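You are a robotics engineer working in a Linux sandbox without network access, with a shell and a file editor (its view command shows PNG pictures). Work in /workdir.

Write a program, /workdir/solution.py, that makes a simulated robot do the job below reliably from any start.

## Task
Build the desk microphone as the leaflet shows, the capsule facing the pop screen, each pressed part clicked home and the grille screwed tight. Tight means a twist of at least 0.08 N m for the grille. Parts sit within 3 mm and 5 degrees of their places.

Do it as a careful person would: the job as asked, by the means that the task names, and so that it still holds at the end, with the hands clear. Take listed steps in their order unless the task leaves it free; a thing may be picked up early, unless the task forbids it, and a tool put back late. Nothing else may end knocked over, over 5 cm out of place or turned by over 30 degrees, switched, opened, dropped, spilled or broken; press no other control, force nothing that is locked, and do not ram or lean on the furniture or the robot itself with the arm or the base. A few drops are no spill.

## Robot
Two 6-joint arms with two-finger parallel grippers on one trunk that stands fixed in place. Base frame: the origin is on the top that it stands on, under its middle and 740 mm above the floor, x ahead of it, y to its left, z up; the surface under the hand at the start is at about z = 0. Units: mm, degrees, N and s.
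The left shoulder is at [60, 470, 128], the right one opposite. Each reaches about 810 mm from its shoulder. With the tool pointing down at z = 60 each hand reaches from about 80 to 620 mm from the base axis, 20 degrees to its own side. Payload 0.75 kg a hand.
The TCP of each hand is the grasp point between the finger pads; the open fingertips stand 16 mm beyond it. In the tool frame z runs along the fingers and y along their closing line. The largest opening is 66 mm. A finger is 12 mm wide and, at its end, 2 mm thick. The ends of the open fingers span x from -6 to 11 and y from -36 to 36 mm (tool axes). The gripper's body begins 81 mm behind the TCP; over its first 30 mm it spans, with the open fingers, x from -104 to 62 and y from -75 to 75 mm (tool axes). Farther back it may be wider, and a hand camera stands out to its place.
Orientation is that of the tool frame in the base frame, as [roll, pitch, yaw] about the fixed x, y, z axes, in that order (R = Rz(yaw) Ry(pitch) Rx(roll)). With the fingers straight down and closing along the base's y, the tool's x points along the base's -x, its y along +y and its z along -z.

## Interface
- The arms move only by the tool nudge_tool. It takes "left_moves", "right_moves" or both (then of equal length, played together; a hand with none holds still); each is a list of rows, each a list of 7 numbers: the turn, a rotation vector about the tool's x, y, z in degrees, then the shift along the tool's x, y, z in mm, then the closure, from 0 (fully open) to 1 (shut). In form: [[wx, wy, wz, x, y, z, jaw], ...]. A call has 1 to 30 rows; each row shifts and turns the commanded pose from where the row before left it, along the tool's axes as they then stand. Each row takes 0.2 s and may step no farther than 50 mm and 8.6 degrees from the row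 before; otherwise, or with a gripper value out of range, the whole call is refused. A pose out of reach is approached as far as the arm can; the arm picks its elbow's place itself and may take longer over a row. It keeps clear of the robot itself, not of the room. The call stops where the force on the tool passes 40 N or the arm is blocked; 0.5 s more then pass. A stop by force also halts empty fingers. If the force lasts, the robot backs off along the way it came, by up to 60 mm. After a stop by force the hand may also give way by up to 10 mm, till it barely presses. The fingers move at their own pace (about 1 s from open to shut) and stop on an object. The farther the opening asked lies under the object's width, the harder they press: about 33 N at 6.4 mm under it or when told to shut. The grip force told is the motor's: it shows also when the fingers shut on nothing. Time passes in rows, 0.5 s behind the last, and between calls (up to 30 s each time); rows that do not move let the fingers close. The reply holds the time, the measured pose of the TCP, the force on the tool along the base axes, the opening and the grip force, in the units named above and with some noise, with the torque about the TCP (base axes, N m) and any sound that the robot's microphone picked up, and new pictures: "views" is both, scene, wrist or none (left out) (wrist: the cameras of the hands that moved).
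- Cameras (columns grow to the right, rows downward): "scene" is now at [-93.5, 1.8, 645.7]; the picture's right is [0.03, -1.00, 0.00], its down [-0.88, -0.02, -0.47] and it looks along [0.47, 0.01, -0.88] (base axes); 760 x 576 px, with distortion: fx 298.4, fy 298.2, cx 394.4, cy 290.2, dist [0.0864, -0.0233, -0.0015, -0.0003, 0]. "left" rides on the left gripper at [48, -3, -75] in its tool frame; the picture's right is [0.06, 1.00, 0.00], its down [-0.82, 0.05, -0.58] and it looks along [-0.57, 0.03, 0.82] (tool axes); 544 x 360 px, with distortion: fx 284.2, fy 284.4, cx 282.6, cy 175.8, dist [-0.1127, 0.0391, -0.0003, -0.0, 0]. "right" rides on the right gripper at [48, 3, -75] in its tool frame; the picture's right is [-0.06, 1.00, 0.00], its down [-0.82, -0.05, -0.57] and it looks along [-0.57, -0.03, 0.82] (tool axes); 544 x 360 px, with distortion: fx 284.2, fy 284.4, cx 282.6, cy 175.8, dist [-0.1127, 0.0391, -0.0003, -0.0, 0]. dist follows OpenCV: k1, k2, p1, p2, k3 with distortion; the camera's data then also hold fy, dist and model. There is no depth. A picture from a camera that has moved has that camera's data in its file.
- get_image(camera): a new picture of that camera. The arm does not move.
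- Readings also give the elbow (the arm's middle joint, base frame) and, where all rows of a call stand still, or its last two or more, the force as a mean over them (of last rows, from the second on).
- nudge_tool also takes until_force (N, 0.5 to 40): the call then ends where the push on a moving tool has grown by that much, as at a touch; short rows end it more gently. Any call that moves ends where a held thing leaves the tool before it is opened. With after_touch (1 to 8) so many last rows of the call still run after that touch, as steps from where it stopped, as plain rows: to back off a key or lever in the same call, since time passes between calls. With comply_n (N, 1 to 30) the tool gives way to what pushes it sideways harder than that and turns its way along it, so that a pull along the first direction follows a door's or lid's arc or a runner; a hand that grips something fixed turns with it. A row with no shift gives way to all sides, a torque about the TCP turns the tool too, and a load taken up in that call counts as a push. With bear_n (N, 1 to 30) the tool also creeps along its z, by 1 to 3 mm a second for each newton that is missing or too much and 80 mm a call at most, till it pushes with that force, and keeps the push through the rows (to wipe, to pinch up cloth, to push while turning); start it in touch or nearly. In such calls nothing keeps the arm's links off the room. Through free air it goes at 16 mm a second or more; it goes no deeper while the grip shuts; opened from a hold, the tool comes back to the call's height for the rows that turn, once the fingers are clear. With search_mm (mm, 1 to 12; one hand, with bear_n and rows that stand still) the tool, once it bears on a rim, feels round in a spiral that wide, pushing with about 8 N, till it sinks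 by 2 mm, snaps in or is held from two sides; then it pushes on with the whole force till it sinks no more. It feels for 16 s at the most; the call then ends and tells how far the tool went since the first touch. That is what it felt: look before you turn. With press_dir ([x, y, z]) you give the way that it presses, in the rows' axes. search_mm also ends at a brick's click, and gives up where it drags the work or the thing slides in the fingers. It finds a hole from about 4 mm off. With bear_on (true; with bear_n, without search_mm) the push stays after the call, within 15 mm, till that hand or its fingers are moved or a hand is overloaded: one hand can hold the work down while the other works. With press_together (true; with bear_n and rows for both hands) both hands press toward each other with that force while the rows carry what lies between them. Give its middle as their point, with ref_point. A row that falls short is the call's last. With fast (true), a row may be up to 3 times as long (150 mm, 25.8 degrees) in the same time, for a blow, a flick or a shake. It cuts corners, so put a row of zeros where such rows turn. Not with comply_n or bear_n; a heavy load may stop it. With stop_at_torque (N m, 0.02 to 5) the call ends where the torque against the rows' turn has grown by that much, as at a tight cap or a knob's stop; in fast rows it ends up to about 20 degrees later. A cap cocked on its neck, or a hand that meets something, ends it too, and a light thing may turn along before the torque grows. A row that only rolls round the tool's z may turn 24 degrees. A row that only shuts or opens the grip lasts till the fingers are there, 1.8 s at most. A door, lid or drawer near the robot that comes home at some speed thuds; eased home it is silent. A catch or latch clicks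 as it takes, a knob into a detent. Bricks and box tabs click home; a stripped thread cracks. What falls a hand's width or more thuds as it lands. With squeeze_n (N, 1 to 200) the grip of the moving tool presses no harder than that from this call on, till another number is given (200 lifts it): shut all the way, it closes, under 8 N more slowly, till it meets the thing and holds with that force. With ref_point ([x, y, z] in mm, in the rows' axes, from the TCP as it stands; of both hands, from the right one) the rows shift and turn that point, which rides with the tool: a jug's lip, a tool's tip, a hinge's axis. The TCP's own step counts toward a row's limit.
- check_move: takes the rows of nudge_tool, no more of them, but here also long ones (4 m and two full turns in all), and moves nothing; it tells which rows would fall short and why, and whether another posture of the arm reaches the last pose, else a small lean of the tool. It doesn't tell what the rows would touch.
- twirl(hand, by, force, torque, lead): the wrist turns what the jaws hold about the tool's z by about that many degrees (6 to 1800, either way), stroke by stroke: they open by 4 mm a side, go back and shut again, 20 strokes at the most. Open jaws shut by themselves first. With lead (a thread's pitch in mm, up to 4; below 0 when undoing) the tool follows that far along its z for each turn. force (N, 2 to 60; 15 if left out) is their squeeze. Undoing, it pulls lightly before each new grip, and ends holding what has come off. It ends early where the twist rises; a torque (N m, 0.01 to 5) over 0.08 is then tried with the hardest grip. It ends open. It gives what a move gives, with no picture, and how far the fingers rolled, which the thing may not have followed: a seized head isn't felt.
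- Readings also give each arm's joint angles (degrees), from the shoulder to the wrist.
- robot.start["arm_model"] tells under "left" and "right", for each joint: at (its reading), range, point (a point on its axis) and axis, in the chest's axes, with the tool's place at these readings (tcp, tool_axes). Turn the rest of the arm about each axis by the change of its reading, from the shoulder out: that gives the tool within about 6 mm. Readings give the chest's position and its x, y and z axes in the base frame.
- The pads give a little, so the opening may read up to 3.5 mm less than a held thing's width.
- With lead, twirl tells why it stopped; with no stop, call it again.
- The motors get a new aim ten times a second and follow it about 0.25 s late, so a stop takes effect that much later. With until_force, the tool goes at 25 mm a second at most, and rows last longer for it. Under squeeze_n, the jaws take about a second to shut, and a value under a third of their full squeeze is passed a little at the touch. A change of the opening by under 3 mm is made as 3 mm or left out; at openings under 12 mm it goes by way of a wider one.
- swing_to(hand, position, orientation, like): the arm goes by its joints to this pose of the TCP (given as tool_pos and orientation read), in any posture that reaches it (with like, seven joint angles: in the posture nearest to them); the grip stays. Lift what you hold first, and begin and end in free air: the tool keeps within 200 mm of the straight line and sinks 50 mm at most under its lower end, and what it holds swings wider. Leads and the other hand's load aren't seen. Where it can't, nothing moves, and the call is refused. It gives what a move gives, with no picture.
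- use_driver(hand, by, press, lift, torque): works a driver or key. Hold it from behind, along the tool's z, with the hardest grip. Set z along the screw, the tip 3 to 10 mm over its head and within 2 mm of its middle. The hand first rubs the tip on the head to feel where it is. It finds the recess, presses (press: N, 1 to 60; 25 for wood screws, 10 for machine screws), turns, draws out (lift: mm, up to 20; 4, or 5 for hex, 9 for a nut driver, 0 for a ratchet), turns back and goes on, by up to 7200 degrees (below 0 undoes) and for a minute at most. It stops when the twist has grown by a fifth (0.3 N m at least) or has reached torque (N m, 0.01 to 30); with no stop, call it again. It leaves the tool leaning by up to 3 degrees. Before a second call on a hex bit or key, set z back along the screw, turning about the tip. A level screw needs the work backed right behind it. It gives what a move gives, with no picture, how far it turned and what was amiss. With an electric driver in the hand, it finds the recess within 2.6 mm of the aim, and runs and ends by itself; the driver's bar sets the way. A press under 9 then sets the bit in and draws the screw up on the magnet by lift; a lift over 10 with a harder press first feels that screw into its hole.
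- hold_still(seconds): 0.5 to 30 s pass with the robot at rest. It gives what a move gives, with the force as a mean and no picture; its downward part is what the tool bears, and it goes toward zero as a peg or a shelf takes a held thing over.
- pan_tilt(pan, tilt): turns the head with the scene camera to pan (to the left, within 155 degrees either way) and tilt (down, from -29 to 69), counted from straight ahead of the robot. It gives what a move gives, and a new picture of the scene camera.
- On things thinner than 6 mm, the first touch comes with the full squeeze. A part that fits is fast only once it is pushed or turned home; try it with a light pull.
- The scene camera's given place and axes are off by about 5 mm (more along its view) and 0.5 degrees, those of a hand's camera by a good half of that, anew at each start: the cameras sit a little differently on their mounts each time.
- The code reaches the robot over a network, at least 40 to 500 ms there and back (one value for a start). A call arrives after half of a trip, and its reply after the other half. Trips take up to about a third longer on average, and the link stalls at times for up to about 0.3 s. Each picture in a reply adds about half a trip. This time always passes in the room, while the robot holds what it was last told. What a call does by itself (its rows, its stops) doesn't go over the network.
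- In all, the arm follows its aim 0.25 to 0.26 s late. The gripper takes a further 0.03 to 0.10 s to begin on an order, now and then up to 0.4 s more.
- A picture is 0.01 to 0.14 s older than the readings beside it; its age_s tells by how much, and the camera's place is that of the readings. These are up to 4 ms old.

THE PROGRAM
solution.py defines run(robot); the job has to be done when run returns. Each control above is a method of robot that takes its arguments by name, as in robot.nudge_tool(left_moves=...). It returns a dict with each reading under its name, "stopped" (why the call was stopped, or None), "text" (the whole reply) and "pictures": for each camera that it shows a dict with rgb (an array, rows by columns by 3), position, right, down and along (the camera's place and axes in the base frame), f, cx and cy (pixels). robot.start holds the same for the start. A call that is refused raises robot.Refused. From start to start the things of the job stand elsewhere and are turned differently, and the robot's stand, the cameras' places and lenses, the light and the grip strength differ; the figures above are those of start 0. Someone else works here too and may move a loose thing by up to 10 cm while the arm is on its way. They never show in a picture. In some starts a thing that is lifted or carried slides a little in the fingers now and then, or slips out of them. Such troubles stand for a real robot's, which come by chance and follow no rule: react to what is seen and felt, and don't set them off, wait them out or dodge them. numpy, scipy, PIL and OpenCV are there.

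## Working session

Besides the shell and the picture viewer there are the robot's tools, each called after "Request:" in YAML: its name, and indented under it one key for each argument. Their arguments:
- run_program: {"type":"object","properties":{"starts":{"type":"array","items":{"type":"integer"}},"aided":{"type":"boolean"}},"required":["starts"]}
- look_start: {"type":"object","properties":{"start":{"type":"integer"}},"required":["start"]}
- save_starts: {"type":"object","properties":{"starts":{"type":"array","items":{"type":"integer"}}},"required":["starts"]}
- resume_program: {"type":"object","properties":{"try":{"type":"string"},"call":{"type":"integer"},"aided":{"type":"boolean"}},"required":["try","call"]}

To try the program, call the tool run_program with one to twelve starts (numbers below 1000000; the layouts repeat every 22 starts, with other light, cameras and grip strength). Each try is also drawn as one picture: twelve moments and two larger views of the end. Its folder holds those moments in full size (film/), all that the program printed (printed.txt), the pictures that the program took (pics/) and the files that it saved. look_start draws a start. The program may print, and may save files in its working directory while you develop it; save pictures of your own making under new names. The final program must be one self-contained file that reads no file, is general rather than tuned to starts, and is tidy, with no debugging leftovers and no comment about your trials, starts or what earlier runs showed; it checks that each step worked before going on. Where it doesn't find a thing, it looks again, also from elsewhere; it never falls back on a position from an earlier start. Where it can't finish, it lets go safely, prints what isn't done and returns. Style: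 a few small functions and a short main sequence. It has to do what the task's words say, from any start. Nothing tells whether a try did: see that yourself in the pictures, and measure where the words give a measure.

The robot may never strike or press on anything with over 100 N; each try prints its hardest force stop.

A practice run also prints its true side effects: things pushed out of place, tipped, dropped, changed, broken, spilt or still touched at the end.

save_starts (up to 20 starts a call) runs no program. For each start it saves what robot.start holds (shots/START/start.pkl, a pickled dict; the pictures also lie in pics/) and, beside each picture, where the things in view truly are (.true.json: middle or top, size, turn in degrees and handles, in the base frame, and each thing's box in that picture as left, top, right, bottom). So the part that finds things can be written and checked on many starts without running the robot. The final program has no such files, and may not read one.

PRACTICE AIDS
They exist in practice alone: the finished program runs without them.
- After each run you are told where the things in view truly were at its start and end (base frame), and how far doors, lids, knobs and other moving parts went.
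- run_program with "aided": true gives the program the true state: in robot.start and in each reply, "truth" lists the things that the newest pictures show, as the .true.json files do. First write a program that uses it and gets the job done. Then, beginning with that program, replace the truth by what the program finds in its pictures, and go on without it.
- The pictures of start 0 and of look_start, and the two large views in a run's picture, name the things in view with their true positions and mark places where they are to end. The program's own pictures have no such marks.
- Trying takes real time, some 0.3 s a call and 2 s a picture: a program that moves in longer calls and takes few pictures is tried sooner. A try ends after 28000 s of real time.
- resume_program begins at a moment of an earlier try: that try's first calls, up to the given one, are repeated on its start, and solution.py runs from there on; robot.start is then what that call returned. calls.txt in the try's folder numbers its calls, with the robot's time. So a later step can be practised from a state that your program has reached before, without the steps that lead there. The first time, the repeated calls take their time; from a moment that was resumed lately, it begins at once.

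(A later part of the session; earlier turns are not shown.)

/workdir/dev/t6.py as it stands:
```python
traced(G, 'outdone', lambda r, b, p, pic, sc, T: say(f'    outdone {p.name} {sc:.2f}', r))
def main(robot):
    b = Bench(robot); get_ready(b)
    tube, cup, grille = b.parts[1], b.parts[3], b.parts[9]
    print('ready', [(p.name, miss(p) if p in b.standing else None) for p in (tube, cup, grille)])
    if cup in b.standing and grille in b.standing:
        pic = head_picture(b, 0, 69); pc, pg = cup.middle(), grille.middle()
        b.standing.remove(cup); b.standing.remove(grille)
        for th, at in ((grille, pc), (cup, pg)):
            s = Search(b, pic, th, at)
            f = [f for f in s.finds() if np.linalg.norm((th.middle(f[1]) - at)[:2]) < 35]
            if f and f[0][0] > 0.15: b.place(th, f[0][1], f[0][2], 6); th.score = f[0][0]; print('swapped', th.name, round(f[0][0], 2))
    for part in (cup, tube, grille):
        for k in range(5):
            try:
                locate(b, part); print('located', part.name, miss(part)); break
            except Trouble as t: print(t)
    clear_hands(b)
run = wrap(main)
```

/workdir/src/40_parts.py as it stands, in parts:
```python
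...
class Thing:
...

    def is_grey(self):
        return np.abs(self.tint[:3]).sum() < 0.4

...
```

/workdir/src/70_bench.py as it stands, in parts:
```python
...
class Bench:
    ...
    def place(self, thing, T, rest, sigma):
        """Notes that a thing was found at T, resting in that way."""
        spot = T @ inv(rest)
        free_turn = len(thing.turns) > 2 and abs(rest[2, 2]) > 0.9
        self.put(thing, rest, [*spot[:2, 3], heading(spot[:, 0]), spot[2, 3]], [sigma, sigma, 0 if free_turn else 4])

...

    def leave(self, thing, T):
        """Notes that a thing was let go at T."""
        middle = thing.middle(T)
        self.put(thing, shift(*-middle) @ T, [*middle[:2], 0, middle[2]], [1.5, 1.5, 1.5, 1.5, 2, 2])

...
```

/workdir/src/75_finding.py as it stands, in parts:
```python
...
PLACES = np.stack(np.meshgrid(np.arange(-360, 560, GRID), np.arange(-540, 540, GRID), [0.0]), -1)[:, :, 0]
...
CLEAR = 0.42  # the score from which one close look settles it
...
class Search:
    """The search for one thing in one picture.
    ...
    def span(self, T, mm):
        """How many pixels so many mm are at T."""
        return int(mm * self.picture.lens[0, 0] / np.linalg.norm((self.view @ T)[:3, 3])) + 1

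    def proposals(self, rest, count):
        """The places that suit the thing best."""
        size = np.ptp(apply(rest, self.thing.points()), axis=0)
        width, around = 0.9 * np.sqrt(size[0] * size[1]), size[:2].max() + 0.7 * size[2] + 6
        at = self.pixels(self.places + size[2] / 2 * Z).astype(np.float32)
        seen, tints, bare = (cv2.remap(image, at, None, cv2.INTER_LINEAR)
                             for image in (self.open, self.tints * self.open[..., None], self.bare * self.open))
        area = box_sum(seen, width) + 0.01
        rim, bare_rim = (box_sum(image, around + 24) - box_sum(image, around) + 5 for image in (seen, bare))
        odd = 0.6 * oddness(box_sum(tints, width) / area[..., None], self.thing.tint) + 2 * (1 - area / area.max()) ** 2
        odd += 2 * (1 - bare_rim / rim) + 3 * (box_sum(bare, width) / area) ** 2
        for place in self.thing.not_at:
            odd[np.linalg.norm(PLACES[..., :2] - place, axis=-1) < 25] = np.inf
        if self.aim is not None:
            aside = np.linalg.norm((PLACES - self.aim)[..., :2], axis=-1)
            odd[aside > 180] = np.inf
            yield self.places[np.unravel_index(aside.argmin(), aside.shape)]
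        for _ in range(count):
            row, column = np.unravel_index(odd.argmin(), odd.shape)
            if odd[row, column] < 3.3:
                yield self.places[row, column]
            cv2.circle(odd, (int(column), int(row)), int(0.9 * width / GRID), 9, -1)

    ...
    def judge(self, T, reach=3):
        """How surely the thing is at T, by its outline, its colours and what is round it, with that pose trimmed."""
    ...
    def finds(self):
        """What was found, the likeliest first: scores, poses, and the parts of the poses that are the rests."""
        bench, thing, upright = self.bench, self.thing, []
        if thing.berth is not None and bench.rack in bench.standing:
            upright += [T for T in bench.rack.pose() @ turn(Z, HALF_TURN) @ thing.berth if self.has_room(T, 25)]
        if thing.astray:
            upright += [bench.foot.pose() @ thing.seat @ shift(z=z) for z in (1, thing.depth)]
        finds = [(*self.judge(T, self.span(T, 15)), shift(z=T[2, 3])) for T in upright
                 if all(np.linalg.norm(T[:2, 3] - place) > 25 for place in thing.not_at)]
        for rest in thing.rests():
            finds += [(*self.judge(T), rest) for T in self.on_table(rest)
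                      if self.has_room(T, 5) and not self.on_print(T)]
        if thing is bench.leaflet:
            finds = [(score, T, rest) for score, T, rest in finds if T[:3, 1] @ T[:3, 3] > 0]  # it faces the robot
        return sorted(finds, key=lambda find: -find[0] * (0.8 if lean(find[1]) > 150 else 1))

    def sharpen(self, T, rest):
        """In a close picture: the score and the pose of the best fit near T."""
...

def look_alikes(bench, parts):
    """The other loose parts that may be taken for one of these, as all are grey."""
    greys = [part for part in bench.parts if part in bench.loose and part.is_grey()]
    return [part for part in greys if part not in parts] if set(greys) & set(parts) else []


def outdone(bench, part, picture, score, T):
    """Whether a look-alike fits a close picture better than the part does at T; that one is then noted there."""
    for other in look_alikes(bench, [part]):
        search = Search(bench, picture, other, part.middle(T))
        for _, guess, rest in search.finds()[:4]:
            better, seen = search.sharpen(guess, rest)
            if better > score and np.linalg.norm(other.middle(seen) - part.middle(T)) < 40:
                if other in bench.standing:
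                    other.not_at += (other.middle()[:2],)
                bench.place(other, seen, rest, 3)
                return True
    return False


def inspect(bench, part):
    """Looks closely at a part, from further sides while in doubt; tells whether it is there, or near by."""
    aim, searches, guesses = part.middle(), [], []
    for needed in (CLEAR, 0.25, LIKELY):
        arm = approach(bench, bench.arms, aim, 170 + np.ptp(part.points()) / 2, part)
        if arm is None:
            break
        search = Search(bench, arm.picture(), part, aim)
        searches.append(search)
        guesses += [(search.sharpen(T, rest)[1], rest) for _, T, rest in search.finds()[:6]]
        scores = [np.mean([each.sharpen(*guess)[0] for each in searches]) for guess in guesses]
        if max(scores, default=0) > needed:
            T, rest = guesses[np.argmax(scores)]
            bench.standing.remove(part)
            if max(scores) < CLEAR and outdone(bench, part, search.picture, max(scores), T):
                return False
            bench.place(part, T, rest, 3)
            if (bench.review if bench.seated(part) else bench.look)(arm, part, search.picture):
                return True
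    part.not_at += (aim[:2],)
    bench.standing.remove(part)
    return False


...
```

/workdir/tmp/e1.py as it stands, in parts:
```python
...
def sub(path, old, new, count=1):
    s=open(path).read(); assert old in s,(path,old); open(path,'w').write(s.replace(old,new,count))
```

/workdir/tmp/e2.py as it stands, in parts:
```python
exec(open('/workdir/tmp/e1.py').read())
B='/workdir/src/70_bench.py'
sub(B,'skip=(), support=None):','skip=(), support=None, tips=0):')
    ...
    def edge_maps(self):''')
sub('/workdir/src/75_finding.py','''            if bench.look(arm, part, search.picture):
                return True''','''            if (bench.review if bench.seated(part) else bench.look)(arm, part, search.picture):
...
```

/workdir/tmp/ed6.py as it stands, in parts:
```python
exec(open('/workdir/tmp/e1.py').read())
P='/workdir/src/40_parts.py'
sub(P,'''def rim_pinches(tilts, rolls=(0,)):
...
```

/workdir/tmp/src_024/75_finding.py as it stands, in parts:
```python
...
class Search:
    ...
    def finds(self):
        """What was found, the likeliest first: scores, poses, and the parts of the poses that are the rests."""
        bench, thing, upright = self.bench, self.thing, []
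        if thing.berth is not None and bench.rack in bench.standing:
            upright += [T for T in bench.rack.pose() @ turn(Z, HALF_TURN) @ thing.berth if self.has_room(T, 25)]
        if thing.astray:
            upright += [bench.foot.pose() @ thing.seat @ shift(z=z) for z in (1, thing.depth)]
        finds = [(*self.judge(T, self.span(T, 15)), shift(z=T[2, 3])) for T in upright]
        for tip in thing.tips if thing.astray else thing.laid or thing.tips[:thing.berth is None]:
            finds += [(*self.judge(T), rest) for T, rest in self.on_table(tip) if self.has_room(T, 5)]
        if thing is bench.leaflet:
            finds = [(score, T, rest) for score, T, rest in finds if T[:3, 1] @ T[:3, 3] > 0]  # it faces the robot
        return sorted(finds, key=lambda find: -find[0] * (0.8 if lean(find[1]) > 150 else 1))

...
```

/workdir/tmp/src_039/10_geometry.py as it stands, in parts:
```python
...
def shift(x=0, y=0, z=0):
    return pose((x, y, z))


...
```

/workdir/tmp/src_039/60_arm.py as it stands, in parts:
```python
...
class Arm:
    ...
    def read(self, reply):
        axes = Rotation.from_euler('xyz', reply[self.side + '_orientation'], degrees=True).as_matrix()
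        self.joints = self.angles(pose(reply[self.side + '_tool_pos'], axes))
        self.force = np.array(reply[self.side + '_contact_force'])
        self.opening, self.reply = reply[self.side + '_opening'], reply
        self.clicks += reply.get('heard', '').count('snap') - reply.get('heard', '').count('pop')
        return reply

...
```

Request:
run_program:
  starts: [112,123,61,88,92,126,70,105]
  aided: true

```text
start 112: the program ran to its end; ended at 415 s after 93 calls; force stops 0; side effects: none; picture: runs/040_start112/film.png
truly, at the start (base frame, mm): microphone foot middle [223.0, -43.0, 37.0], turned -64.0 degrees; stem tube middle [130.0, 208.0, 15.0], turned -135.0 degrees; rubber damper middle [66.0, 215.0, 6.0], turned 34.0 degrees; brass band middle [148.0, 142.0, 5.0], turned 110.0 degrees; body sleeve middle [240.0, 150.0, 32.0], turned 99.0 degrees; gain knob middle [91.0, -71.0, 9.0], turned 125.0 degrees; bottom cup middle [83.0, 338.0, 13.0], turned 100.0 degrees; circuit board middle [191.0, -277.0, 37.0], turned -59.0 degrees; capsule deck middle [77.0, -172.0, 12.0], turned 61.0 degrees; capsule middle [202.0, -203.0, 6.0], turned 142.0 degrees; grille middle [420.0, -271.0, 25.0], turned 66.0 degrees; pop screen middle [245.0, -368.0, 109.0], turned -59.0 degrees; microphone leaflet middle [510.0, 9.0, 133.0], turned -91.0 degrees; parts rack middle [219.0, -325.0, 10.0], turned -59.0 degrees
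truly, at the end (base frame, mm): microphone foot middle [223.0, -43.0, 37.0], turned -64.0 degrees; stem tube middle [130.0, 208.0, 15.0], turned -135.0 degrees; rubber damper middle [66.0, 215.0, 6.0], turned 34.0 degrees; brass band middle [148.0, 142.0, 5.0], turned 110.0 degrees; body sleeve middle [240.0, 150.0, 32.0], turned 99.0 degrees; gain knob middle [91.0, -71.0, 9.0], turned 125.0 degrees; bottom cup middle [83.0, 338.0, 13.0], turned 100.0 degrees; circuit board middle [191.0, -277.0, 37.0], turned -59.0 degrees; capsule deck middle [77.0, -172.0, 12.0], turned 61.0 degrees; capsule middle [202.0, -203.0, 6.0], turned 142.0 degrees; grille middle [420.0, -271.0, 25.0], turned 66.0 degrees; pop screen middle [245.0, -368.0, 109.0], turned -59.0 degrees; parts rack middle [219.0, -325.0, 10.0], turned -59.0 degrees
[36] ready [('stem tube', '8'), ('bottom cup', '7'), ('grille', '9')]
[37] swapped grille 0.36
[69] located bottom cup 6
[80] located stem tube 4
[91] located grille 5
calls 93 time 415.4 cpu 277

start 123: the program ran to its end; ended at 662 s after 151 calls; force stops 0; side effects: none; picture: runs/040_start123/film.png
truly, at the start (base frame, mm): microphone foot middle [172.0, 7.0, 37.0], turned -29.0 degrees; stem tube middle [88.0, -160.0, 15.0], turned 16.0 degrees; rubber damper middle [149.0, 342.0, 6.0], turned 71.0 degrees; brass band middle [21.0, 179.0, 5.0], turned -28.0 degrees; body sleeve middle [325.0, 25.0, 32.0], turned 172.0 degrees; gain knob middle [324.0, -235.0, 9.0], turned -163.0 degrees; bottom cup middle [141.0, 190.0, 13.0], turned -86.0 degrees; circuit board middle [247.0, -148.0, 37.0], turned -96.0 degrees; capsule deck middle [27.0, -268.0, 12.0], turned 152.0 degrees; capsule middle [345.0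, -118.0, 6.0], turned -84.0 degrees; grille middle [377.0, -319.0, 25.0], turned -146.0 degrees; pop screen middle [236.0, -253.0, 109.0], turned -96.0 degrees; microphone leaflet middle [493.0, -41.0, 133.0], turned -88.0 degrees; parts rack middle [241.0, -203.0, 10.0], turned -96.0 degrees
truly, at the end (base frame, mm): microphone foot middle [172.0, 7.0, 37.0], turned -29.0 degrees; stem tube middle [88.0, -160.0, 15.0], turned 16.0 degrees; rubber damper middle [149.0, 342.0, 6.0], turned 71.0 degrees; brass band middle [21.0, 179.0, 5.0], turned -28.0 degrees; body sleeve middle [325.0, 25.0, 32.0], turned 172.0 degrees; gain knob middle [324.0, -235.0, 9.0], turned -163.0 degrees; bottom cup middle [141.0, 190.0, 13.0], turned -86.0 degrees; circuit board middle [247.0, -148.0, 37.0], turned -96.0 degrees; capsule deck middle [27.0, -268.0, 12.0], turned 152.0 degrees; capsule middle [345.0, -118.0, 6.0], turned -84.0 degrees; grille middle [377.0, -319.0, 25.0], turned -146.0 degrees; pop screen middle [236.0, -253.0, 109.0], turned -96.0 degrees; parts rack middle [241.0, -203.0, 10.0], turned -96.0 degrees
[32] ready [('stem tube', '8'), ('bottom cup', '23!!'), ('grille', '35!!')]
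[33] swapped grille 0.31
[33] swapped bottom cup 0.24
[46] the bottom cup is not where it seemed to be
[61] located bottom cup 565!!
[72] located stem tube 253!!
[88] the grille is not where it seemed to be
[103] the grille is not where it seemed to be
[118] the grille is not where it seemed to be
[133] the grille is not where it seemed to be
[149] the grille is not where it seemed to be
calls 151 time 661.9 cpu 467

start 61: the program ran to its end; ended at 998 s after 215 calls; force stops 0; side effects: none; picture: runs/040_start61/film.png
truly, at the start (base frame, mm): microphone foot middle [219.0, 0.0, 37.0], turned 88.0 degrees; stem tube middle [421.0, 275.0, 15.0], turned 80.0 degrees; rubber damper middle [93.0, 163.0, 6.0], turned 114.0 degrees; brass band middle [202.0, 365.0, 5.0], turned -3.0 degrees; body sleeve middle [242.0, 194.0, 32.0], turned -29.0 degrees; gain knob middle [-17.0, -228.0, 9.0], turned 101.0 degrees; bottom cup middle [287.0, 371.0, 13.0], turned -137.0 degrees; circuit board middle [270.0, -148.0, 37.0], turned -67.0 degrees; capsule deck middle [41.0, -136.0, 12.0], turned 90.0 degrees; capsule middle [33.0, -291.0, 6.0], turned -33.0 degrees; grille middle [166.0, -242.0, 25.0], turned -22.0 degrees; pop screen middle [310.0, -245.0, 109.0], turned -67.0 degrees; parts rack middle [291.0, -199.0, 10.0], turned -67.0 degrees
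truly, at the end (base frame, mm): microphone foot middle [219.0, 0.0, 37.0], turned 88.0 degrees; stem tube middle [421.0, 275.0, 15.0], turned 80.0 degrees; rubber damper middle [93.0, 163.0, 6.0], turned 114.0 degrees; brass band middle [202.0, 365.0, 5.0], turned -3.0 degrees; body sleeve middle [242.0, 194.0, 32.0], turned -29.0 degrees; gain knob middle [-17.0, -228.0, 9.0], turned 101.0 degrees; bottom cup middle [287.0, 371.0, 13.0], turned -137.0 degrees; circuit board middle [270.0, -148.0, 37.0], turned -67.0 degrees; capsule deck middle [41.0, -136.0, 12.0], turned 90.0 degrees; capsule middle [33.0, -291.0, 6.0], turned -33.0 degrees; grille middle [166.0, -242.0, 25.0], turned -22.0 degrees; pop screen middle [310.0, -245.0, 109.0], turned -67.0 degrees; parts rack middle [291.0, -199.0, 10.0], turned -67.0 degrees
[32] ready [('stem tube', '4'), ('bottom cup', '19'), ('grille', '4')]
[33] swapped grille 0.35
[33] swapped bottom cup 0.24
[46] the bottom cup is not where it seemed to be
[61] the bottom cup is not where it seemed to be
[77] the bottom cup is not where it seemed to be
[92] the bottom cup is not where it seemed to be
[107] the bottom cup is not where it seemed to be
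[122] the stem tube is not where it seemed to be
[138] located stem tube 572!!
[153] the grille is not where it seemed to be
[168] the grille is not where it seemed to be
[183] the grille is not where it seemed to be
[198] the grille is not where it seemed to be
[213] the grille is not where it seemed to be
calls 215 time 998.0 cpu 668

start 88: the program ran to its end; ended at 831 s after 206 calls; force stops 0; side effects: none; picture: runs/040_start88/film.png
truly, at the start (base frame, mm): microphone foot middle [213.0, 25.0, 37.0], turned 124.0 degrees; stem tube middle [50.0, 201.0, 15.0], turned 50.0 degrees; rubber damper middle [171.0, 181.0, 6.0], turned -154.0 degrees; brass band middle [111.0, 306.0, 5.0], turned 46.0 degrees; body sleeve middle [353.0, 255.0, 32.0], turned 2.0 degrees; gain knob middle [26.0, -187.0, 9.0], turned 173.0 degrees; bottom cup middle [251.0, 260.0, 13.0], turned 110.0 degrees; circuit board middle [310.0, -151.0, 37.0], turned -97.0 degrees; capsule deck middle [174.0, -265.0, 12.0], turned 108.0 degrees; capsule middle [77.0, -132.0, 6.0], turned -169.0 degrees; grille middle [380.0, -359.0, 25.0], turned 118.0 degrees; pop screen middle [297.0, -255.0, 109.0], turned -97.0 degrees; parts rack middle [304.0, -206.0, 10.0], turned -97.0 degrees; microphone leaflet middle [483.0, -55.0, 133.0], turned -83.0 degrees
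truly, at the end (base frame, mm): microphone foot middle [213.0, 25.0, 37.0], turned 124.0 degrees; stem tube middle [50.0, 201.0, 15.0], turned 50.0 degrees; rubber damper middle [171.0, 181.0, 6.0], turned -154.0 degrees; brass band middle [111.0, 306.0, 5.0], turned 46.0 degrees; body sleeve middle [353.0, 255.0, 32.0], turned 2.0 degrees; gain knob middle [26.0, -187.0, 9.0], turned 173.0 degrees; bottom cup middle [251.0, 260.0, 13.0], turned 110.0 degrees; circuit board middle [310.0, -151.0, 37.0], turned -97.0 degrees; capsule deck middle [174.0, -265.0, 12.0], turned 108.0 degrees; capsule middle [77.0, -132.0, 6.0], turned -169.0 degrees; grille middle [380.0, -359.0, 25.0], turned 118.0 degrees; pop screen middle [297.0, -255.0, 109.0], turned -97.0 degrees; parts rack middle [304.0, -206.0, 10.0], turned -97.0 degrees
[32] ready [('stem tube', '4'), ('bottom cup', '3'), ('grille', '9')]
[33] swapped grille 0.22
[33] swapped bottom cup 0.21
[42] the bottom cup is not where it seemed to be
[57] the bottom cup is not where it seemed to be
[72] the bottom cup is not where it seemed to be
[88] the bottom cup is not where it seemed to be
[103] the bottom cup is not where it seemed to be
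[118] the stem tube is not where it seemed to be
[133] the stem tube is not where it seemed to be
[148] the stem tube is not where it seemed to be
[163] the stem tube is not where it seemed to be
[178] the stem tube is not where it seemed to be
[193] the grille is not where it seemed to be
[204] located grille 10
calls 206 time 830.6 cpu 560

start 92: the program ran to its end; ended at 1036 s after 268 calls; force stops 0; side effects: none; picture: runs/040_start92/film.png
truly, at the start (base frame, mm): microphone foot middle [106.0, 122.0, 37.0], turned -1.0 degrees; stem tube middle [221.0, 268.0, 15.0], turned -178.0 degrees; rubber damper middle [304.0, 300.0, 6.0], turned 95.0 degrees; brass band middle [25.0, 248.0, 5.0], turned 110.0 degrees; body sleeve middle [289.0, 134.0, 32.0], turned 129.0 degrees; gain knob middle [-10.0, -103.0, 9.0], turned 162.0 degrees; bottom cup middle [312.0, 53.0, 13.0], turned -164.0 degrees; circuit board middle [210.0, -264.0, 37.0], turned -104.0 degrees; capsule deck middle [63.0, -89.0, 12.0], turned 71.0 degrees; capsule middle [37.0, -266.0, 6.0], turned 54.0 degrees; grille middle [248.0, -173.0, 25.0], turned 105.0 degrees; pop screen middle [185.0, -366.0, 109.0], turned -104.0 degrees; parts rack middle [197.0, -317.0, 10.0], turned -104.0 degrees; microphone leaflet middle [481.0, 64.0, 133.0], turned -91.0 degrees
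truly, at the end (base frame, mm): microphone foot middle [106.0, 122.0, 37.0], turned -1.0 degrees; stem tube middle [221.0, 268.0, 15.0], turned -178.0 degrees; rubber damper middle [304.0, 300.0, 6.0], turned 95.0 degrees; brass band middle [25.0, 248.0, 5.0], turned 110.0 degrees; body sleeve middle [241.0, 98.0, 32.0], turned 128.0 degrees; gain knob middle [-10.0, -103.0, 9.0], turned 162.0 degrees; bottom cup middle [312.0, 53.0, 13.0], turned -164.0 degrees; circuit board middle [210.0, -264.0, 37.0], turned -104.0 degrees; capsule deck middle [63.0, -89.0, 12.0], turned 71.0 degrees; capsule middle [37.0, -266.0, 6.0], turned 54.0 degrees; grille middle [248.0, -173.0, 25.0], turned 105.0 degrees; pop screen middle [185.0, -366.0, 109.0], turned -104.0 degrees; parts rack middle [197.0, -317.0, 10.0], turned -104.0 degrees
[32] ready [('stem tube', '5'), ('bottom cup', '1'), ('grille', '3')]
[33] swapped grille 0.24
[33] swapped bottom cup 0.37
[42] the bottom cup is not where it seemed to be
[57] the bottom cup is not where it seemed to be
[72] the bottom cup is not where it seemed to be
[87] the bottom cup is not where it seemed to be
[102] the bottom cup is not where it seemed to be
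[117] the stem tube is not where it seemed to be
[132] the stem tube is not where it seemed to be
[148] the stem tube is not where it seemed to be
[166] the stem tube is not where it seemed to be
[186] the stem tube is not where it seemed to be
[201] the grille is not where it seemed to be
[218] the grille is not where it seemed to be
[233] the grille is not where it seemed to be
[251] the grille is not where it seemed to be
[266] the grille is not where it seemed to be
calls 268 time 1036.2 cpu 666

start 126: the program ran to its end; ended at 304 s after 79 calls; force stops 0; side effects: none; picture: runs/040_start126/film.png
truly, at the start (base frame, mm): microphone foot middle [186.0, -6.0, 37.0], turned -86.0 degrees; stem tube middle [285.0, -54.0, 15.0], turned -61.0 degrees; rubber damper middle [300.0, 18.0, 6.0], turned 67.0 degrees; brass band middle [199.0, 183.0, 5.0], turned -73.0 degrees; body sleeve middle [123.0, 141.0, 32.0], turned -94.0 degrees; gain knob middle [286.0, -132.0, 9.0], turned -128.0 degrees; bottom cup middle [186.0, 360.0, 13.0], turned -123.0 degrees; circuit board middle [289.0, -197.0, 37.0], turned -106.0 degrees; capsule deck middle [387.0, -403.0, 12.0], turned 37.0 degrees; capsule middle [0.0, -165.0, 6.0], turned 97.0 degrees; grille middle [107.0, -289.0, 25.0], turned -96.0 degrees; pop screen middle [260.0, -298.0, 109.0], turned -106.0 degrees; parts rack middle [274.0, -250.0, 10.0], turned -106.0 degrees
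truly, at the end (base frame, mm): microphone foot middle [186.0, -6.0, 37.0], turned -86.0 degrees; stem tube middle [285.0, -54.0, 15.0], turned -61.0 degrees; rubber damper middle [300.0, 18.0, 6.0], turned 67.0 degrees; brass band middle [199.0, 183.0, 5.0], turned -73.0 degrees; body sleeve middle [123.0, 141.0, 32.0], turned -94.0 degrees; gain knob middle [286.0, -132.0, 9.0], turned -128.0 degrees; bottom cup middle [186.0, 360.0, 13.0], turned -123.0 degrees; circuit board middle [289.0, -197.0, 37.0], turned -106.0 degrees; capsule deck middle [387.0, -403.0, 12.0], turned 37.0 degrees; capsule middle [0.0, -165.0, 6.0], turned 97.0 degrees; grille middle [107.0, -289.0, 25.0], turned -96.0 degrees; pop screen middle [260.0, -298.0, 109.0], turned -106.0 degrees; parts rack middle [274.0, -250.0, 10.0], turned -106.0 degrees
[38] ready [('stem tube', '1'), ('bottom cup', '6'), ('grille', '3')]
[39] swapped grille 0.26
[39] swapped bottom cup 0.36
[52] the bottom cup is not where it seemed to be
[59] located bottom cup 5
[66] located stem tube 1
[77] located grille 1
calls 79 time 304.2 cpu 201

start 70: the program ran to its end; ended at 964 s after 220 calls; force stops 0; side effects: none; picture: runs/040_start70/film.png
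truly, at the start (base frame, mm): microphone foot middle [106.0, 122.0, 37.0], turned -1.0 degrees; stem tube middle [221.0, 268.0, 15.0], turned -178.0 degrees; rubber damper middle [304.0, 300.0, 6.0], turned 95.0 degrees; brass band middle [25.0, 248.0, 5.0], turned 110.0 degrees; body sleeve middle [289.0, 134.0, 32.0], turned 129.0 degrees; gain knob middle [-10.0, -103.0, 9.0], turned 162.0 degrees; bottom cup middle [312.0, 53.0, 13.0], turned -164.0 degrees; circuit board middle [210.0, -264.0, 37.0], turned -104.0 degrees; capsule deck middle [63.0, -89.0, 12.0], turned 71.0 degrees; capsule middle [37.0, -266.0, 6.0], turned 54.0 degrees; grille middle [248.0, -173.0, 25.0], turned 105.0 degrees; pop screen middle [185.0, -366.0, 109.0], turned -104.0 degrees; parts rack middle [197.0, -317.0, 10.0], turned -104.0 degrees; microphone leaflet middle [481.0, 64.0, 133.0], turned -91.0 degrees
truly, at the end (base frame, mm): microphone foot middle [106.0, 122.0, 37.0], turned -1.0 degrees; stem tube middle [221.0, 268.0, 15.0], turned -178.0 degrees; rubber damper middle [304.0, 300.0, 6.0], turned 95.0 degrees; brass band middle [25.0, 248.0, 5.0], turned 110.0 degrees; body sleeve middle [289.0, 134.0, 32.0], turned 129.0 degrees; gain knob middle [-10.0, -103.0, 9.0], turned 162.0 degrees; bottom cup middle [312.0, 53.0, 13.0], turned -164.0 degrees; circuit board middle [210.0, -264.0, 37.0], turned -104.0 degrees; capsule deck middle [63.0, -89.0, 12.0], turned 71.0 degrees; capsule middle [37.0, -266.0, 6.0], turned 54.0 degrees; grille middle [248.0, -173.0, 25.0], turned 105.0 degrees; pop screen middle [185.0, -366.0, 109.0], turned -104.0 degrees; parts rack middle [197.0, -317.0, 10.0], turned -104.0 degrees
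[32] ready [('stem tube', '12'), ('bottom cup', '12'), ('grille', '14')]
[33] swapped grille 0.26
[33] swapped bottom cup 0.34
[42] the bottom cup is not where it seemed to be
[57] the bottom cup is not where it seemed to be
[72] the bottom cup is not where it seemed to be
[87] the bottom cup is not where it seemed to be
[102] the bottom cup is not where it seemed to be
[117] the stem tube is not where it seemed to be
[132] the stem tube is not where it seemed to be
[143] located stem tube 6
[158] the grille is not where it seemed to be
[173] the grille is not where it seemed to be
[188] the grille is not where it seemed to be
[203] the grille is not where it seemed to be
[218] the grille is not where it seemed to be
calls 220 time 963.8 cpu 641

start 105: the program ran to its end; ended at 305 s after 78 calls; force stops 0; side effects: none; picture: runs/040_start105/film.png
truly, at the start (base frame, mm): microphone foot middle [219.0, 0.0, 37.0], turned 88.0 degrees; stem tube middle [421.0, 275.0, 15.0], turned 80.0 degrees; rubber damper middle [93.0, 163.0, 6.0], turned 114.0 degrees; brass band middle [202.0, 365.0, 5.0], turned -3.0 degrees; body sleeve middle [242.0, 194.0, 32.0], turned -29.0 degrees; gain knob middle [-17.0, -228.0, 9.0], turned 101.0 degrees; bottom cup middle [287.0, 371.0, 13.0], turned -137.0 degrees; circuit board middle [270.0, -148.0, 37.0], turned -67.0 degrees; capsule deck middle [41.0, -136.0, 12.0], turned 90.0 degrees; capsule middle [33.0, -291.0, 6.0], turned -33.0 degrees; grille middle [166.0, -242.0, 25.0], turned -22.0 degrees; pop screen middle [310.0, -245.0, 109.0], turned -67.0 degrees; parts rack middle [291.0, -199.0, 10.0], turned -67.0 degrees
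truly, at the end (base frame, mm): microphone foot middle [219.0, 0.0, 37.0], turned 88.0 degrees; stem tube middle [421.0, 275.0, 15.0], turned 80.0 degrees; rubber damper middle [93.0, 163.0, 6.0], turned 114.0 degrees; brass band middle [202.0, 365.0, 5.0], turned -3.0 degrees; body sleeve middle [242.0, 194.0, 32.0], turned -29.0 degrees; gain knob middle [-17.0, -228.0, 9.0], turned 101.0 degrees; bottom cup middle [287.0, 371.0, 13.0], turned -137.0 degrees; circuit board middle [270.0, -148.0, 37.0], turned -67.0 degrees; capsule deck middle [41.0, -136.0, 12.0], turned 90.0 degrees; capsule middle [33.0, -291.0, 6.0], turned -33.0 degrees; grille middle [166.0, -242.0, 25.0], turned -22.0 degrees; pop screen middle [310.0, -245.0, 109.0], turned -67.0 degrees; parts rack middle [291.0, -199.0, 10.0], turned -67.0 degrees
[32] ready [('stem tube', '1'), ('bottom cup', '3'), ('grille', '4')]
[33] swapped grille 0.23
[33] swapped bottom cup 0.33
[46] the bottom cup is not where it seemed to be
[54] located bottom cup 2
[65] located stem tube 1
[76] located grille 2
calls 78 time 304.4 cpu 177
```

```bash
cd /workdir; for s in 88 70; do echo == $s; awk '/PRINT ready/,0' runs/040_start$s/dev.txt | cut -c1-190 | head -75; done
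```

```text
== 88
[32 74] PRINT ready [('stem tube', '4'), ('bottom cup', '3'), ('grille', '9')]
[33 93]    head 0 69
[33 93]     search grille 0.22 at [241. 265.  25.] lean 90 miss 607!!
[33 93] PRINT swapped grille 0.22
[33 93]     search bottom cup 0.21 at [ 378. -380.   -0.] lean 0 miss 653!!
[33 93] PRINT swapped bottom cup 0.21
[33 93]  LOCATE bottom cup
[34 99]    head 0 69
[34 99]   survey foot:0.64/4 leaflet:0.51/25 rack:0.54/5 screen:0.60/6 sleeve:0.78/2 deck:0.69/7 band:0.70/1 board:0.32/8 damper:0.79/1 capsule:0.60/5 knob:0.78/6 grille:0.22/607!! cup:0.21/
[34 99]  INSPECT bottom cup
[38 103]     search bottom cup 0.32 at [ 364. -350.   -0.] lean 0 miss 621!!
[42 115]     search bottom cup 0.26 at [ 359. -348.   -0.] lean 0 miss 618!!
[42 115]     search stem tube 0.21 at [ 363. -339.    0.] lean 0 miss 624!!
[42 115]     placed stem tube [ 362. -340.   -0.] lean 0 miss 625!!
[42 115]     outdone bottom cup 0.26 True
[42 115] PRINT the bottom cup is not where it seemed to be
[42 115]  LOCATE bottom cup
[45 138]    head 0 69
[45 138]     search bottom cup 0.26 at [ 53. 189.  -0.] lean 0 miss 210!!
[45 138]     search bottom cup 0.26 at [ 53. 189.  -0.] lean 0 miss 210!!
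[45 138]     search bottom cup 0.26 at [ 53. 189.  -0.] lean 0 miss 210!!
[45 138]     search bottom cup 0.26 at [ 53. 189.  -0.] lean 0 miss 210!!
[45 138]   survey foot:0.63/4 leaflet:0.51/25 rack:0.54/5 screen:0.57/6 sleeve:0.78/2 deck:0.68/7 band:0.69/1 board:0.31/8 damper:0.79/1 capsule:0.60/5 knob:0.78/6 grille:0.23/607!! cup:0.26
[45 138]  INSPECT bottom cup
[49 153]     search bottom cup 0.14 at [ 52. 192.  -0.] lean 0 miss 210!!
[53 166]     search bottom cup 0.08
[57 188]     search bottom cup 0.05
[57 188] PRINT the bottom cup is not where it seemed to be
[57 188]  LOCATE bottom cup
[60 223]    head 0 69
[60 223]     search bottom cup 0.26 at [ 53. 189.  -0.] lean 0 miss 210!!
[60 223]     search bottom cup 0.26 at [ 53. 189.  -0.] lean 0 miss 210!!
[60 223]     search bottom cup 0.26 at [ 53. 189.  -0.] lean 0 miss 210!!
[60 223]     search bottom cup 0.26 at [ 53. 189.  -0.] lean 0 miss 210!!
[60 223]   survey foot:0.64/4 leaflet:0.51/25 rack:0.54/5 screen:0.57/6 sleeve:0.78/2 deck:0.69/7 band:0.70/1 board:0.31/8 damper:0.79/1 capsule:0.60/5 knob:0.78/6 grille:0.22/607!! cup:0.26
[60 223]  INSPECT bottom cup
[64 236]     search bottom cup 0.10 at [ 39. 332.  -0.] lean 0 miss 224!!
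[68 250]     search bottom cup 0.16 at [114.  99.  -0.] lean 0 miss 211!!
[72 270]     search bottom cup 0.08
[72 270] PRINT the bottom cup is not where it seemed to be
[72 270]  LOCATE bottom cup
[75 302]    head 0 69
[75 302]     search bottom cup 0.26 at [ 54. 190.  -0.] lean 0 miss 210!!
[75 302]     search bottom cup 0.26 at [ 54. 190.  -0.] lean 0 miss 210!!
[75 302]     search bottom cup 0.26 at [ 54. 190.  -0.] lean 0 miss 210!!
[75 302]     search bottom cup 0.26 at [ 54. 190.  -0.] lean 0 miss 210!!
[75 302]   survey foot:0.63/4 leaflet:0.51/25 rack:0.54/5 screen:0.57/6 sleeve:0.78/2 deck:0.70/7 band:0.69/1 board:0.31/8 damper:0.79/1 capsule:0.60/5 knob:0.78/6 grille:0.22/607!! cup:0.26
[75 302]  INSPECT bottom cup
[80 320]     search bottom cup 0.24 at [127. 364.  -0.] lean 0 miss 162!!
[84 332]     search bottom cup 0.11 at [ 58. 193.  -0.] lean 0 miss 205!!
[88 352]     search bottom cup 0.13 at [ 53. 197.  -0.] lean 0 miss 208!!
[88 352] PRINT the bottom cup is not where it seemed to be
[88 352]  LOCATE bottom cup
[91 388]    head 0 69
[91 388]     search bottom cup 0.26 at [ 54. 190.  -0.] lean 0 miss 210!!
[91 388]     search bottom cup 0.26 at [ 54. 190.  -0.] lean 0 miss 210!!
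[91 388]     search bottom cup 0.26 at [ 54. 190.  -0.] lean 0 miss 210!!
[91 388]     search bottom cup 0.26 at [ 54. 190.  -0.] lean 0 miss 210!!
[91 388]   survey foot:0.64/4 leaflet:0.51/25 rack:0.54/5 screen:0.57/6 sleeve:0.78/2 deck:0.69/7 band:0.69/1 board:0.32/8 damper:0.79/1 capsule:0.60/5 knob:0.78/6 grille:0.22/607!! cup:0.26
[91 388]  INSPECT bottom cup
[95 401]     search bottom cup 0.07
[99 410]     search bottom cup 0.09
[103 431]     search bottom cup 0.14 at [-44. 343.  -0.] lean 0 miss 306!!
[103 431] PRINT the bottom cup is not where it seemed to be
[103 431]  LOCATE stem tube
[106 462]    head 0 69
[106 462]     search bottom cup 0.26 at [ 54. 190.  -0.] lean 0 miss 210!!
[106 462]     search bottom cup 0.26 at [ 54. 190.  -0.] lean 0 miss 210!!
[106 462]     search bottom cup 0.26 at [ 54. 190.  -0.] lean 0 miss 210!!
[106 462]     search bottom cup 0.26 at [ 54. 190.  -0.] lean 0 miss 210!!
[106 462]   survey foot:0.64/4 leaflet:0.51/25 rack:0.54/5 screen:0.56/6 sleeve:0.78/2 deck:0.69/7 band:0.69/1 board:0.32/8 damper:0.79/1 capsule:0.60/5 knob:0.77/6 grille:0.23/607!! cup:0.2
[106 462]  INSPECT stem tube
[110 473]     search stem tube 0.21 at [ 353. -359.    0.] lean 0 miss 637!!
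[114 481]     search stem tube 0.18 at [ 371. -338.    0.] lean 0 miss 627!!
[118 495]     search stem tube 0.22 at [ 371. -338.    0.] lean 0 miss 628!!
== 70
[32 78] PRINT ready [('stem tube', '12'), ('bottom cup', '12'), ('grille', '14')]
[33 99]    head 0 69
[33 99]     search grille 0.29 at [306. 111.  25.] lean 90 miss 260!!
[33 99] PRINT swapped grille 0.26
[33 99]     search bottom cup 0.34 at [ 279. -175.   -0.] lean 0 miss 231!!
[33 99] PRINT swapped bottom cup 0.34
[33 99]  LOCATE bottom cup
[34 105]    head 0 69
[34 105]   survey foot:0.52/8 leaflet:0.36/9 rack:0.51/13 screen:0.69/16 sleeve:0.73/14 deck:0.55/10 band:0.60/9 board:0.41/12 damper:0.69/15 capsule:0.61/12 knob:0.45/9 grille:0.26/263!! cu
[34 105]  INSPECT bottom cup
[38 112]     search bottom cup 0.30 at [ 249. -163.    0.] lean 0 miss 225!!
[42 124]     search bottom cup 0.30 at [ 245. -161.   -0.] lean 0 miss 224!!
[42 124]     search stem tube 0.27 at [ 257. -153.    0.] lean 0 miss 423!!
[42 124]     placed stem tube [ 256. -153.    0.] lean 0 miss 423!!
[42 124]     outdone bottom cup 0.26 True
[42 124] PRINT the bottom cup is not where it seemed to be
[42 124]  LOCATE bottom cup
[45 146]    head 0 69
[45 146]     doubt stem tube 0.32 miss 423!!
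[45 146]     search bottom cup 0.34 at [237. 261.  -0.] lean 0 miss 221!!
[45 146]     search stem tube 0.31 at [ 256. -152.   -0.] lean 0 miss 422!!
[45 146]     search bottom cup 0.34 at [237. 261.  -0.] lean 0 miss 221!!
[45 146]     search stem tube 0.31 at [ 256. -152.   -0.] lean 0 miss 422!!
[45 146]     search bottom cup 0.34 at [237. 261.  -0.] lean 0 miss 221!!
[45 146]     search stem tube 0.31 at [ 256. -152.   -0.] lean 0 miss 422!!
[45 146]   survey foot:0.51/8 leaflet:0.36/9 rack:0.50/13 screen:0.69/16 sleeve:0.72/14 deck:0.54/10 band:0.60/9 board:0.41/12 damper:0.69/15 capsule:0.61/12 knob:0.45/9 grille:0.25/263!! cu
[45 146]  INSPECT bottom cup
[49 158]     search bottom cup 0.14 at [224. 256.  -0.] lean 0 miss 222!!
[53 172]     search bottom cup 0.13 at [172. 415.  -0.] lean 0 miss 388!!
[57 191]     search bottom cup 0.17 at [224. 114.  -0.] lean 0 miss 107!!
[57 191] PRINT the bottom cup is not where it seemed to be
[57 191]  LOCATE bottom cup
[60 226]    head 0 69
[60 226]     search bottom cup 0.35 at [233. 259.  -0.] lean 0 miss 221!!
[60 226]     search bottom cup 0.35 at [233. 259.  -0.] lean 0 miss 221!!
[60 226]     search bottom cup 0.35 at [233. 259.  -0.] lean 0 miss 221!!
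[60 226]   survey foot:0.51/8 leaflet:0.36/9 rack:0.51/13 screen:0.69/16 sleeve:0.72/14 deck:0.54/10 band:0.60/9 board:0.41/12 damper:0.68/15 capsule:0.60/12 knob:0.46/9 grille:0.26/263!! cu
[60 226]  INSPECT bottom cup
[64 237]     search bottom cup 0.11 at [240. 260.  -0.] lean 0 miss 219!!
[68 250]     search bottom cup 0.25 at [286. 281.  -0.] lean 0 miss 230!!
[72 273]     search bottom cup 0.34 at [158. 390.  -0.] lean 0 miss 370!!
[72 273] PRINT the bottom cup is not where it seemed to be
[72 273]  LOCATE bottom cup
[75 305]    head 0 69
[75 305]     search bottom cup 0.34 at [234. 259.  -0.] lean 0 miss 220!!
[75 305]     search bottom cup 0.34 at [234. 259.  -0.] lean 0 miss 220!!
[75 305]     search bottom cup 0.34 at [234. 259.  -0.] lean 0 miss 220!!
[75 305]   survey foot:0.51/8 leaflet:0.36/9 rack:0.50/13 screen:0.68/16 sleeve:0.72/14 deck:0.53/10 band:0.59/9 board:0.40/12 damper:0.69/15 capsule:0.61/12 knob:0.46/9 grille:0.25/263!! cu
[75 305]  INSPECT bottom cup
[79 317]     search bottom cup 0.10
[83 328]     search bottom cup 0.12 at [242. 255.  -0.] lean 0 miss 214!!
[87 349]     search bottom cup 0.10 at [239. 258.   0.] lean 0 miss 217!!
[87 349] PRINT the bottom cup is not where it seemed to be
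[87 349]  LOCATE bottom cup
[90 380]    head 0 69
[90 380]     search bottom cup 0.34 at [234. 259.  -0.] lean 0 miss 220!!
[90 380]     search bottom cup 0.34 at [234. 259.  -0.] lean 0 miss 220!!
[90 380]     search bottom cup 0.34 at [234. 259.  -0.] lean 0 miss 220!!
[90 380]   survey foot:0.51/8 leaflet:0.36/9 rack:0.51/13 screen:0.69/16 sleeve:0.72/14 deck:0.53/10 band:0.60/9 board:0.41/12 damper:0.68/15 capsule:0.61/12 knob:0.45/9 grille:0.25/263!! cu
[90 380]  INSPECT bottom cup
[94 390]     search bottom cup 0.15 at [376. 254.  -0.] lean 0 miss 211!!
[98 402]     search bottom cup 0.11 at [240. 258.   0.] lean 0 miss 218!!
[102 424]     search bottom cup 0.22 at [283. 285.  -0.] lean 0 miss 234!!
[102 424] PRINT the bottom cup is not where it seemed to be
[102 424]  LOCATE stem tube
[105 458]    head 0 69
[105 458]     search bottom cup 0.34 at [234. 259.  -0.] lean 0 miss 220!!
[105 458]     search bottom cup 0.34 at [234. 259.  -0.] lean 0 miss 220!!
[105 458]     search bottom cup 0.34 at [234. 259.  -0.] lean 0 miss 220!!
[105 458]   survey foot:0.52/8 leaflet:0.36/9 rack:0.50/13 screen:0.69/16 sleeve:0.72/14 deck:0.53/10 band:0.60/9 board:0.41/12 damper:0.69/15 capsule:0.62/12 knob:0.45/9 grille:0.29/263!! c
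[105 458]  INSPECT stem tube
[109 469]     search stem tube 0.23 at [ 231. -165.   -0.] lean 0 miss 433!!
[113 477]     search stem tube 0.26 at [ 258. -155.    0.] lean 0 miss 424!!
[117 489]     search stem tube 0.20 at [ 255. -157.    0.] lean 0 miss 426!!
[117 489]     search bottom cup 0.29 at [ 245. -167.   -0.] lean 0 miss 230!!
```

```bash
cd /workdir; cat > tmp/ed.py <<'E'
exec(open('/workdir/tmp/e1.py').read())
f='src/75_finding.py'
sub(f,'''        for place in self.thing.not_at:
            odd[np.linalg.norm(PLACES[..., :2] - place, axis=-1) < 25] = np.inf
''','')
sub(f,'''        finds = [(*self.judge(T, self.span(T, 15)), shift(z=T[2, 3])) for T in upright
                 if all(np.linalg.norm(T[:2, 3] - place) > 25 for place in thing.not_at)]
''','''        finds = [(*self.judge(T, self.span(T, 15)), shift(z=T[2, 3])) for T in upright]
''')
sub(f,'''        return sorted(finds, key=''','''        finds = [(score * thing.trust(T), T, rest) for score, T, rest in finds]
        return sorted(finds, key=''')
s=open(f).read()
a=s.index('def look_alikes('); b=s.index('def inspect(')
s=s[:a]+'''def look_alikes(bench, parts):
    """The other loose parts that may have been taken for one of these: all are grey, and they showed poorly."""
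    greys = [part for part in bench.parts if part in bench.loose and part.is_grey()]
    return [part for part in greys if part not in parts and part.score < CLEAR] if set(greys) & set(parts) else []


def outdone(bench, part, picture, score, T):
    """Whether a look-alike fits a close picture better than the part does at T; the best one is then noted there."""
    rivals, middle = [], part.middle(T)
    for other in look_alikes(bench, [part]):
        search = Search(bench, picture, other, middle)
        rivals += [(*search.sharpen(guess, rest), rest, other) for _, guess, rest in search.finds()[:4]]
    for better, seen, rest, other in sorted(rivals, key=lambda rival: -rival[0]):
        if better > score and np.linalg.norm(other.middle(seen) - middle) < 40:
            bench.rule_out(other)
            bench.place(other, seen, rest, 3)
            return True
    return False


'''+s[b:]
open(f,'w').write(s)
sub(f,'''    part.not_at += (aim[:2],)
    bench.standing.remove(part)
    return False
''','''    bench.rule_out(part)
    return False
''')
sub('src/70_bench.py','''    def leave(self, thing, T):''','''    def rule_out(self, part):
        """Notes that a part only seemed to be where it was found."""
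        if part in self.standing:
            part.not_at += (part.middle(),)
            self.standing.remove(part)

    def leave(self, thing, T):''')
sub('src/40_parts.py','''    def is_grey(self):''','''    def trust(self, T):
        """How much a find at T counts: less for each time that it only seemed to be there."""
        return 0.55 ** sum(np.linalg.norm(self.middle(T) - place) < 30 for place in self.not_at)

    def is_grey(self):''')
E
python3 tmp/ed.py; awk 'length>120{print FILENAME": "FNR}' src/*.py; grep -n "not_at" src/*; dev/build.sh dev/t6.py
```

```text
src/40_parts.py:73:    not_at: tuple = ()  # places where it only seemed to be
src/40_parts.py:104:        return 0.55 ** sum(np.linalg.norm(self.middle(T) - place) < 30 for place in self.not_at)
src/70_bench.py:57:            part.not_at += (part.middle(),)
src/75_finding.py:282:        part.astray, part.not_at = True, ()
src/85_steps.py:69:    part.astray, part.not_at, part.views = False, (), ()
2020 solution.py
```

```bash
cd /workdir; head -60 runs/040_start123/dev.txt | grep -E "cup|grille|survey" | cut -c1-250; awk '/PRINT ready/,0' runs/040_start123/dev.txt | cut -c1-150 | head -50
```

```text
[3 8]     search grille 0.31 at [135. 198.  25.] lean 90 miss 543!!
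[3 8]     search bottom cup 0.44 at [138. 167.  -0.] lean 0 miss 24!!
[3 8]     search bottom cup 0.44 at [138. 167.  -0.] lean 0 miss 24!!
[3 8]     search grille 0.26 at [ 342. -317.   25.] lean 90 miss 36!!
[3 8]     search grille 0.26 at [ 342. -317.   25.] lean 90 miss 36!!
[3 8]     search grille 0.26 at [ 342. -317.   25.] lean 90 miss 36!!
[3 8]   survey foot:0.52/3 leaflet:0.40/33 rack:0.54/8 screen:0.55/12 sleeve:0.76/4 deck:0.70/11 band:0.66/4 board:0.36/8 damper:0.72/7 capsule:0.56/7 knob:0.70/9 grille:0.26/36!! cup:0.44/24!! tube:0.59/7
[32 80]     search grille 0.31 at [137. 198.  25.] lean 90 miss 542!!
[32 80]     search bottom cup 0.43 at [140. 167.  -0.] lean 0 miss 23!!
[32 80]     search bottom cup 0.43 at [140. 167.  -0.] lean 0 miss 23!!
[32 80]     search grille 0.24 at [ 345. -316.   25.] lean 90 miss 35!!
[32 80]     search grille 0.24 at [ 345. -316.   25.] lean 90 miss 35!!
[32 80]     search grille 0.24 at [ 345. -316.   25.] lean 90 miss 35!!
[32 80]   survey foot:0.50/3 leaflet:0.40/30 rack:0.54/8 screen:0.55/12 sleeve:0.76/2 deck:0.69/11 band:0.71/9 board:0.28/4 damper:0.72/7 capsule:0.53/8 knob:0.69/9 grille:0.24/35!! cup:0.43/23!! tube:0.59/8
[32 80] PRINT ready [('stem tube', '8'), ('bottom cup', '23!!'), ('grille', '35!!')]
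[33 103]     search grille 0.31 at [137. 198.  25.] lean 90 miss 542!!
[33 103] PRINT swapped grille 0.31
[33 103]     search bottom cup 0.26 at [ 391. -293.   -0.] lean 0 miss 544!!
[33 103] PRINT swapped bottom cup 0.24
[32 80] PRINT ready [('stem tube', '8'), ('bottom cup', '23!!'), ('grille', '35!!')]
[33 103]    head 0 69
[33 103]     search grille 0.31 at [137. 198.  25.] lean 90 miss 542!!
[33 103] PRINT swapped grille 0.31
[33 103]     search bottom cup 0.26 at [ 391. -293.   -0.] lean 0 miss 544!!
[33 103] PRINT swapped bottom cup 0.24
[33 103]  LOCATE bottom cup
[34 110]    head 0 69
[34 110]   survey foot:0.52/3 leaflet:0.39/30 rack:0.55/8 screen:0.61/12 sleeve:0.76/2 deck:0.68/11 band:0.71/9 board:0.31/4 damper:0.72/7 capsule:0.5
[34 110]  INSPECT bottom cup
[38 114]     search bottom cup 0.25 at [ 352. -307.   -0.] lean 0 miss 540!!
[42 127]     search bottom cup 0.20 at [ 365. -317.   -0.] lean 0 miss 555!!
[46 146]     search bottom cup 0.22 at [ 360. -315.    0.] lean 0 miss 550!!
[46 146]     search stem tube 0.24 at [ 349. -312.    0.] lean 0 miss 302!!
[46 146]     placed stem tube [ 348. -314.   -0.] lean 0 miss 302!!
[46 146]     outdone bottom cup 0.22 True
[46 146] PRINT the bottom cup is not where it seemed to be
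[46 146]  LOCATE bottom cup
[49 183]    head 0 69
[49 183]     search bottom cup 0.25 at [ 391. -295.   -0.] lean 0 miss 545!!
[49 183]     search bottom cup 0.25 at [ 391. -295.   -0.] lean 0 miss 545!!
[49 183]     search bottom cup 0.25 at [ 391. -295.   -0.] lean 0 miss 545!!
[49 183]     search bottom cup 0.25 at [ 391. -295.   -0.] lean 0 miss 545!!
[49 183]   survey foot:0.52/3 leaflet:0.39/30 rack:0.54/8 screen:0.55/12 sleeve:0.75/2 deck:0.68/11 band:0.71/9 board:0.28/4 damper:0.72/7 capsule:0.5
[49 183]  INSPECT bottom cup
[53 196]     search bottom cup 0.20 at [ 388. -308.   -0.] lean 0 miss 556!!
[57 203]     search bottom cup 0.22 at [ 390. -305.   -0.] lean 0 miss 554!!
[61 221]     search bottom cup 0.17 at [ 393. -301.   -0.] lean 0 miss 552!!
[61 221]     search stem tube 0.16 at [ 359. -317.    0.] lean 0 miss 313!!
[61 221]     search grille 0.27 at [ 416. -291.   25.] lean 90 miss 16
[61 221]     outdone bottom cup 0.21 False
[61 221]     placed bottom cup [ 376. -335.   -0.] lean 0 miss 575!!
[61 221]   fit6 look bottom cup q=0.33 d [-0.05 -0.14  0.44 15.47 -2.8  -0.66] prior [0.3 0.3 4.  3.9 3.6 1. ] 0.4s
[61 221]       slot -0.5
[61 221]   fit7 look bottom cup q=0.34 d [-0.02 -0.65  0.46 15.09 -2.95 -2.31] prior [0.9 0.6 4.2 5.7 6.2 4. ] 0.5s
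[61 221]       slot -0.5
[61 221] PRINT located bottom cup 565!!
[61 221]  LOCATE stem tube
[64 255]    head 0 69
[64 255]   survey foot:0.51/9 leaflet:0.40/30 rack:0.53/8 screen:0.56/12 sleeve:0.76/2 deck:0.69/11 band:0.72/9 board:0.30/4 damper:0.72/7 capsule:0.5
[64 255]  INSPECT stem tube
[68 260]     search stem tube 0.13 at [ 392. -297.   -0.] lean 0 miss 333!!
[72 267]     search stem tube 0.26 at [ 326. -245.    0.] lean 0 miss 253!!
[72 267]     search bottom cup 0.20 at [331. -44.  -0.] lean 0 miss 301!!
[72 267]     search grille 0.18 at [299. -70.  25.] lean 90 miss 231!!
[72 267]     outdone stem tube 0.29 False
[72 267]     placed stem tube [ 326. -244.    0.] lean 0 miss 253!!
[72 267]   fit8 look stem tube q=0.32 d [ 0.   -0.    0.   -0.01  0.17 -0.01] prior [0.3 0.3 0.6 3.5 3.4 0.8] 0.2s
[72 267]   fit9 look stem tube q=0.31 d [-0.01  0.02  0.01 -0.03  0.28 -0.29] prior [0.6 0.9 1.4 6.3 5.3 4.1] 0.3s
[72 267] PRINT located stem tube 253!!
```

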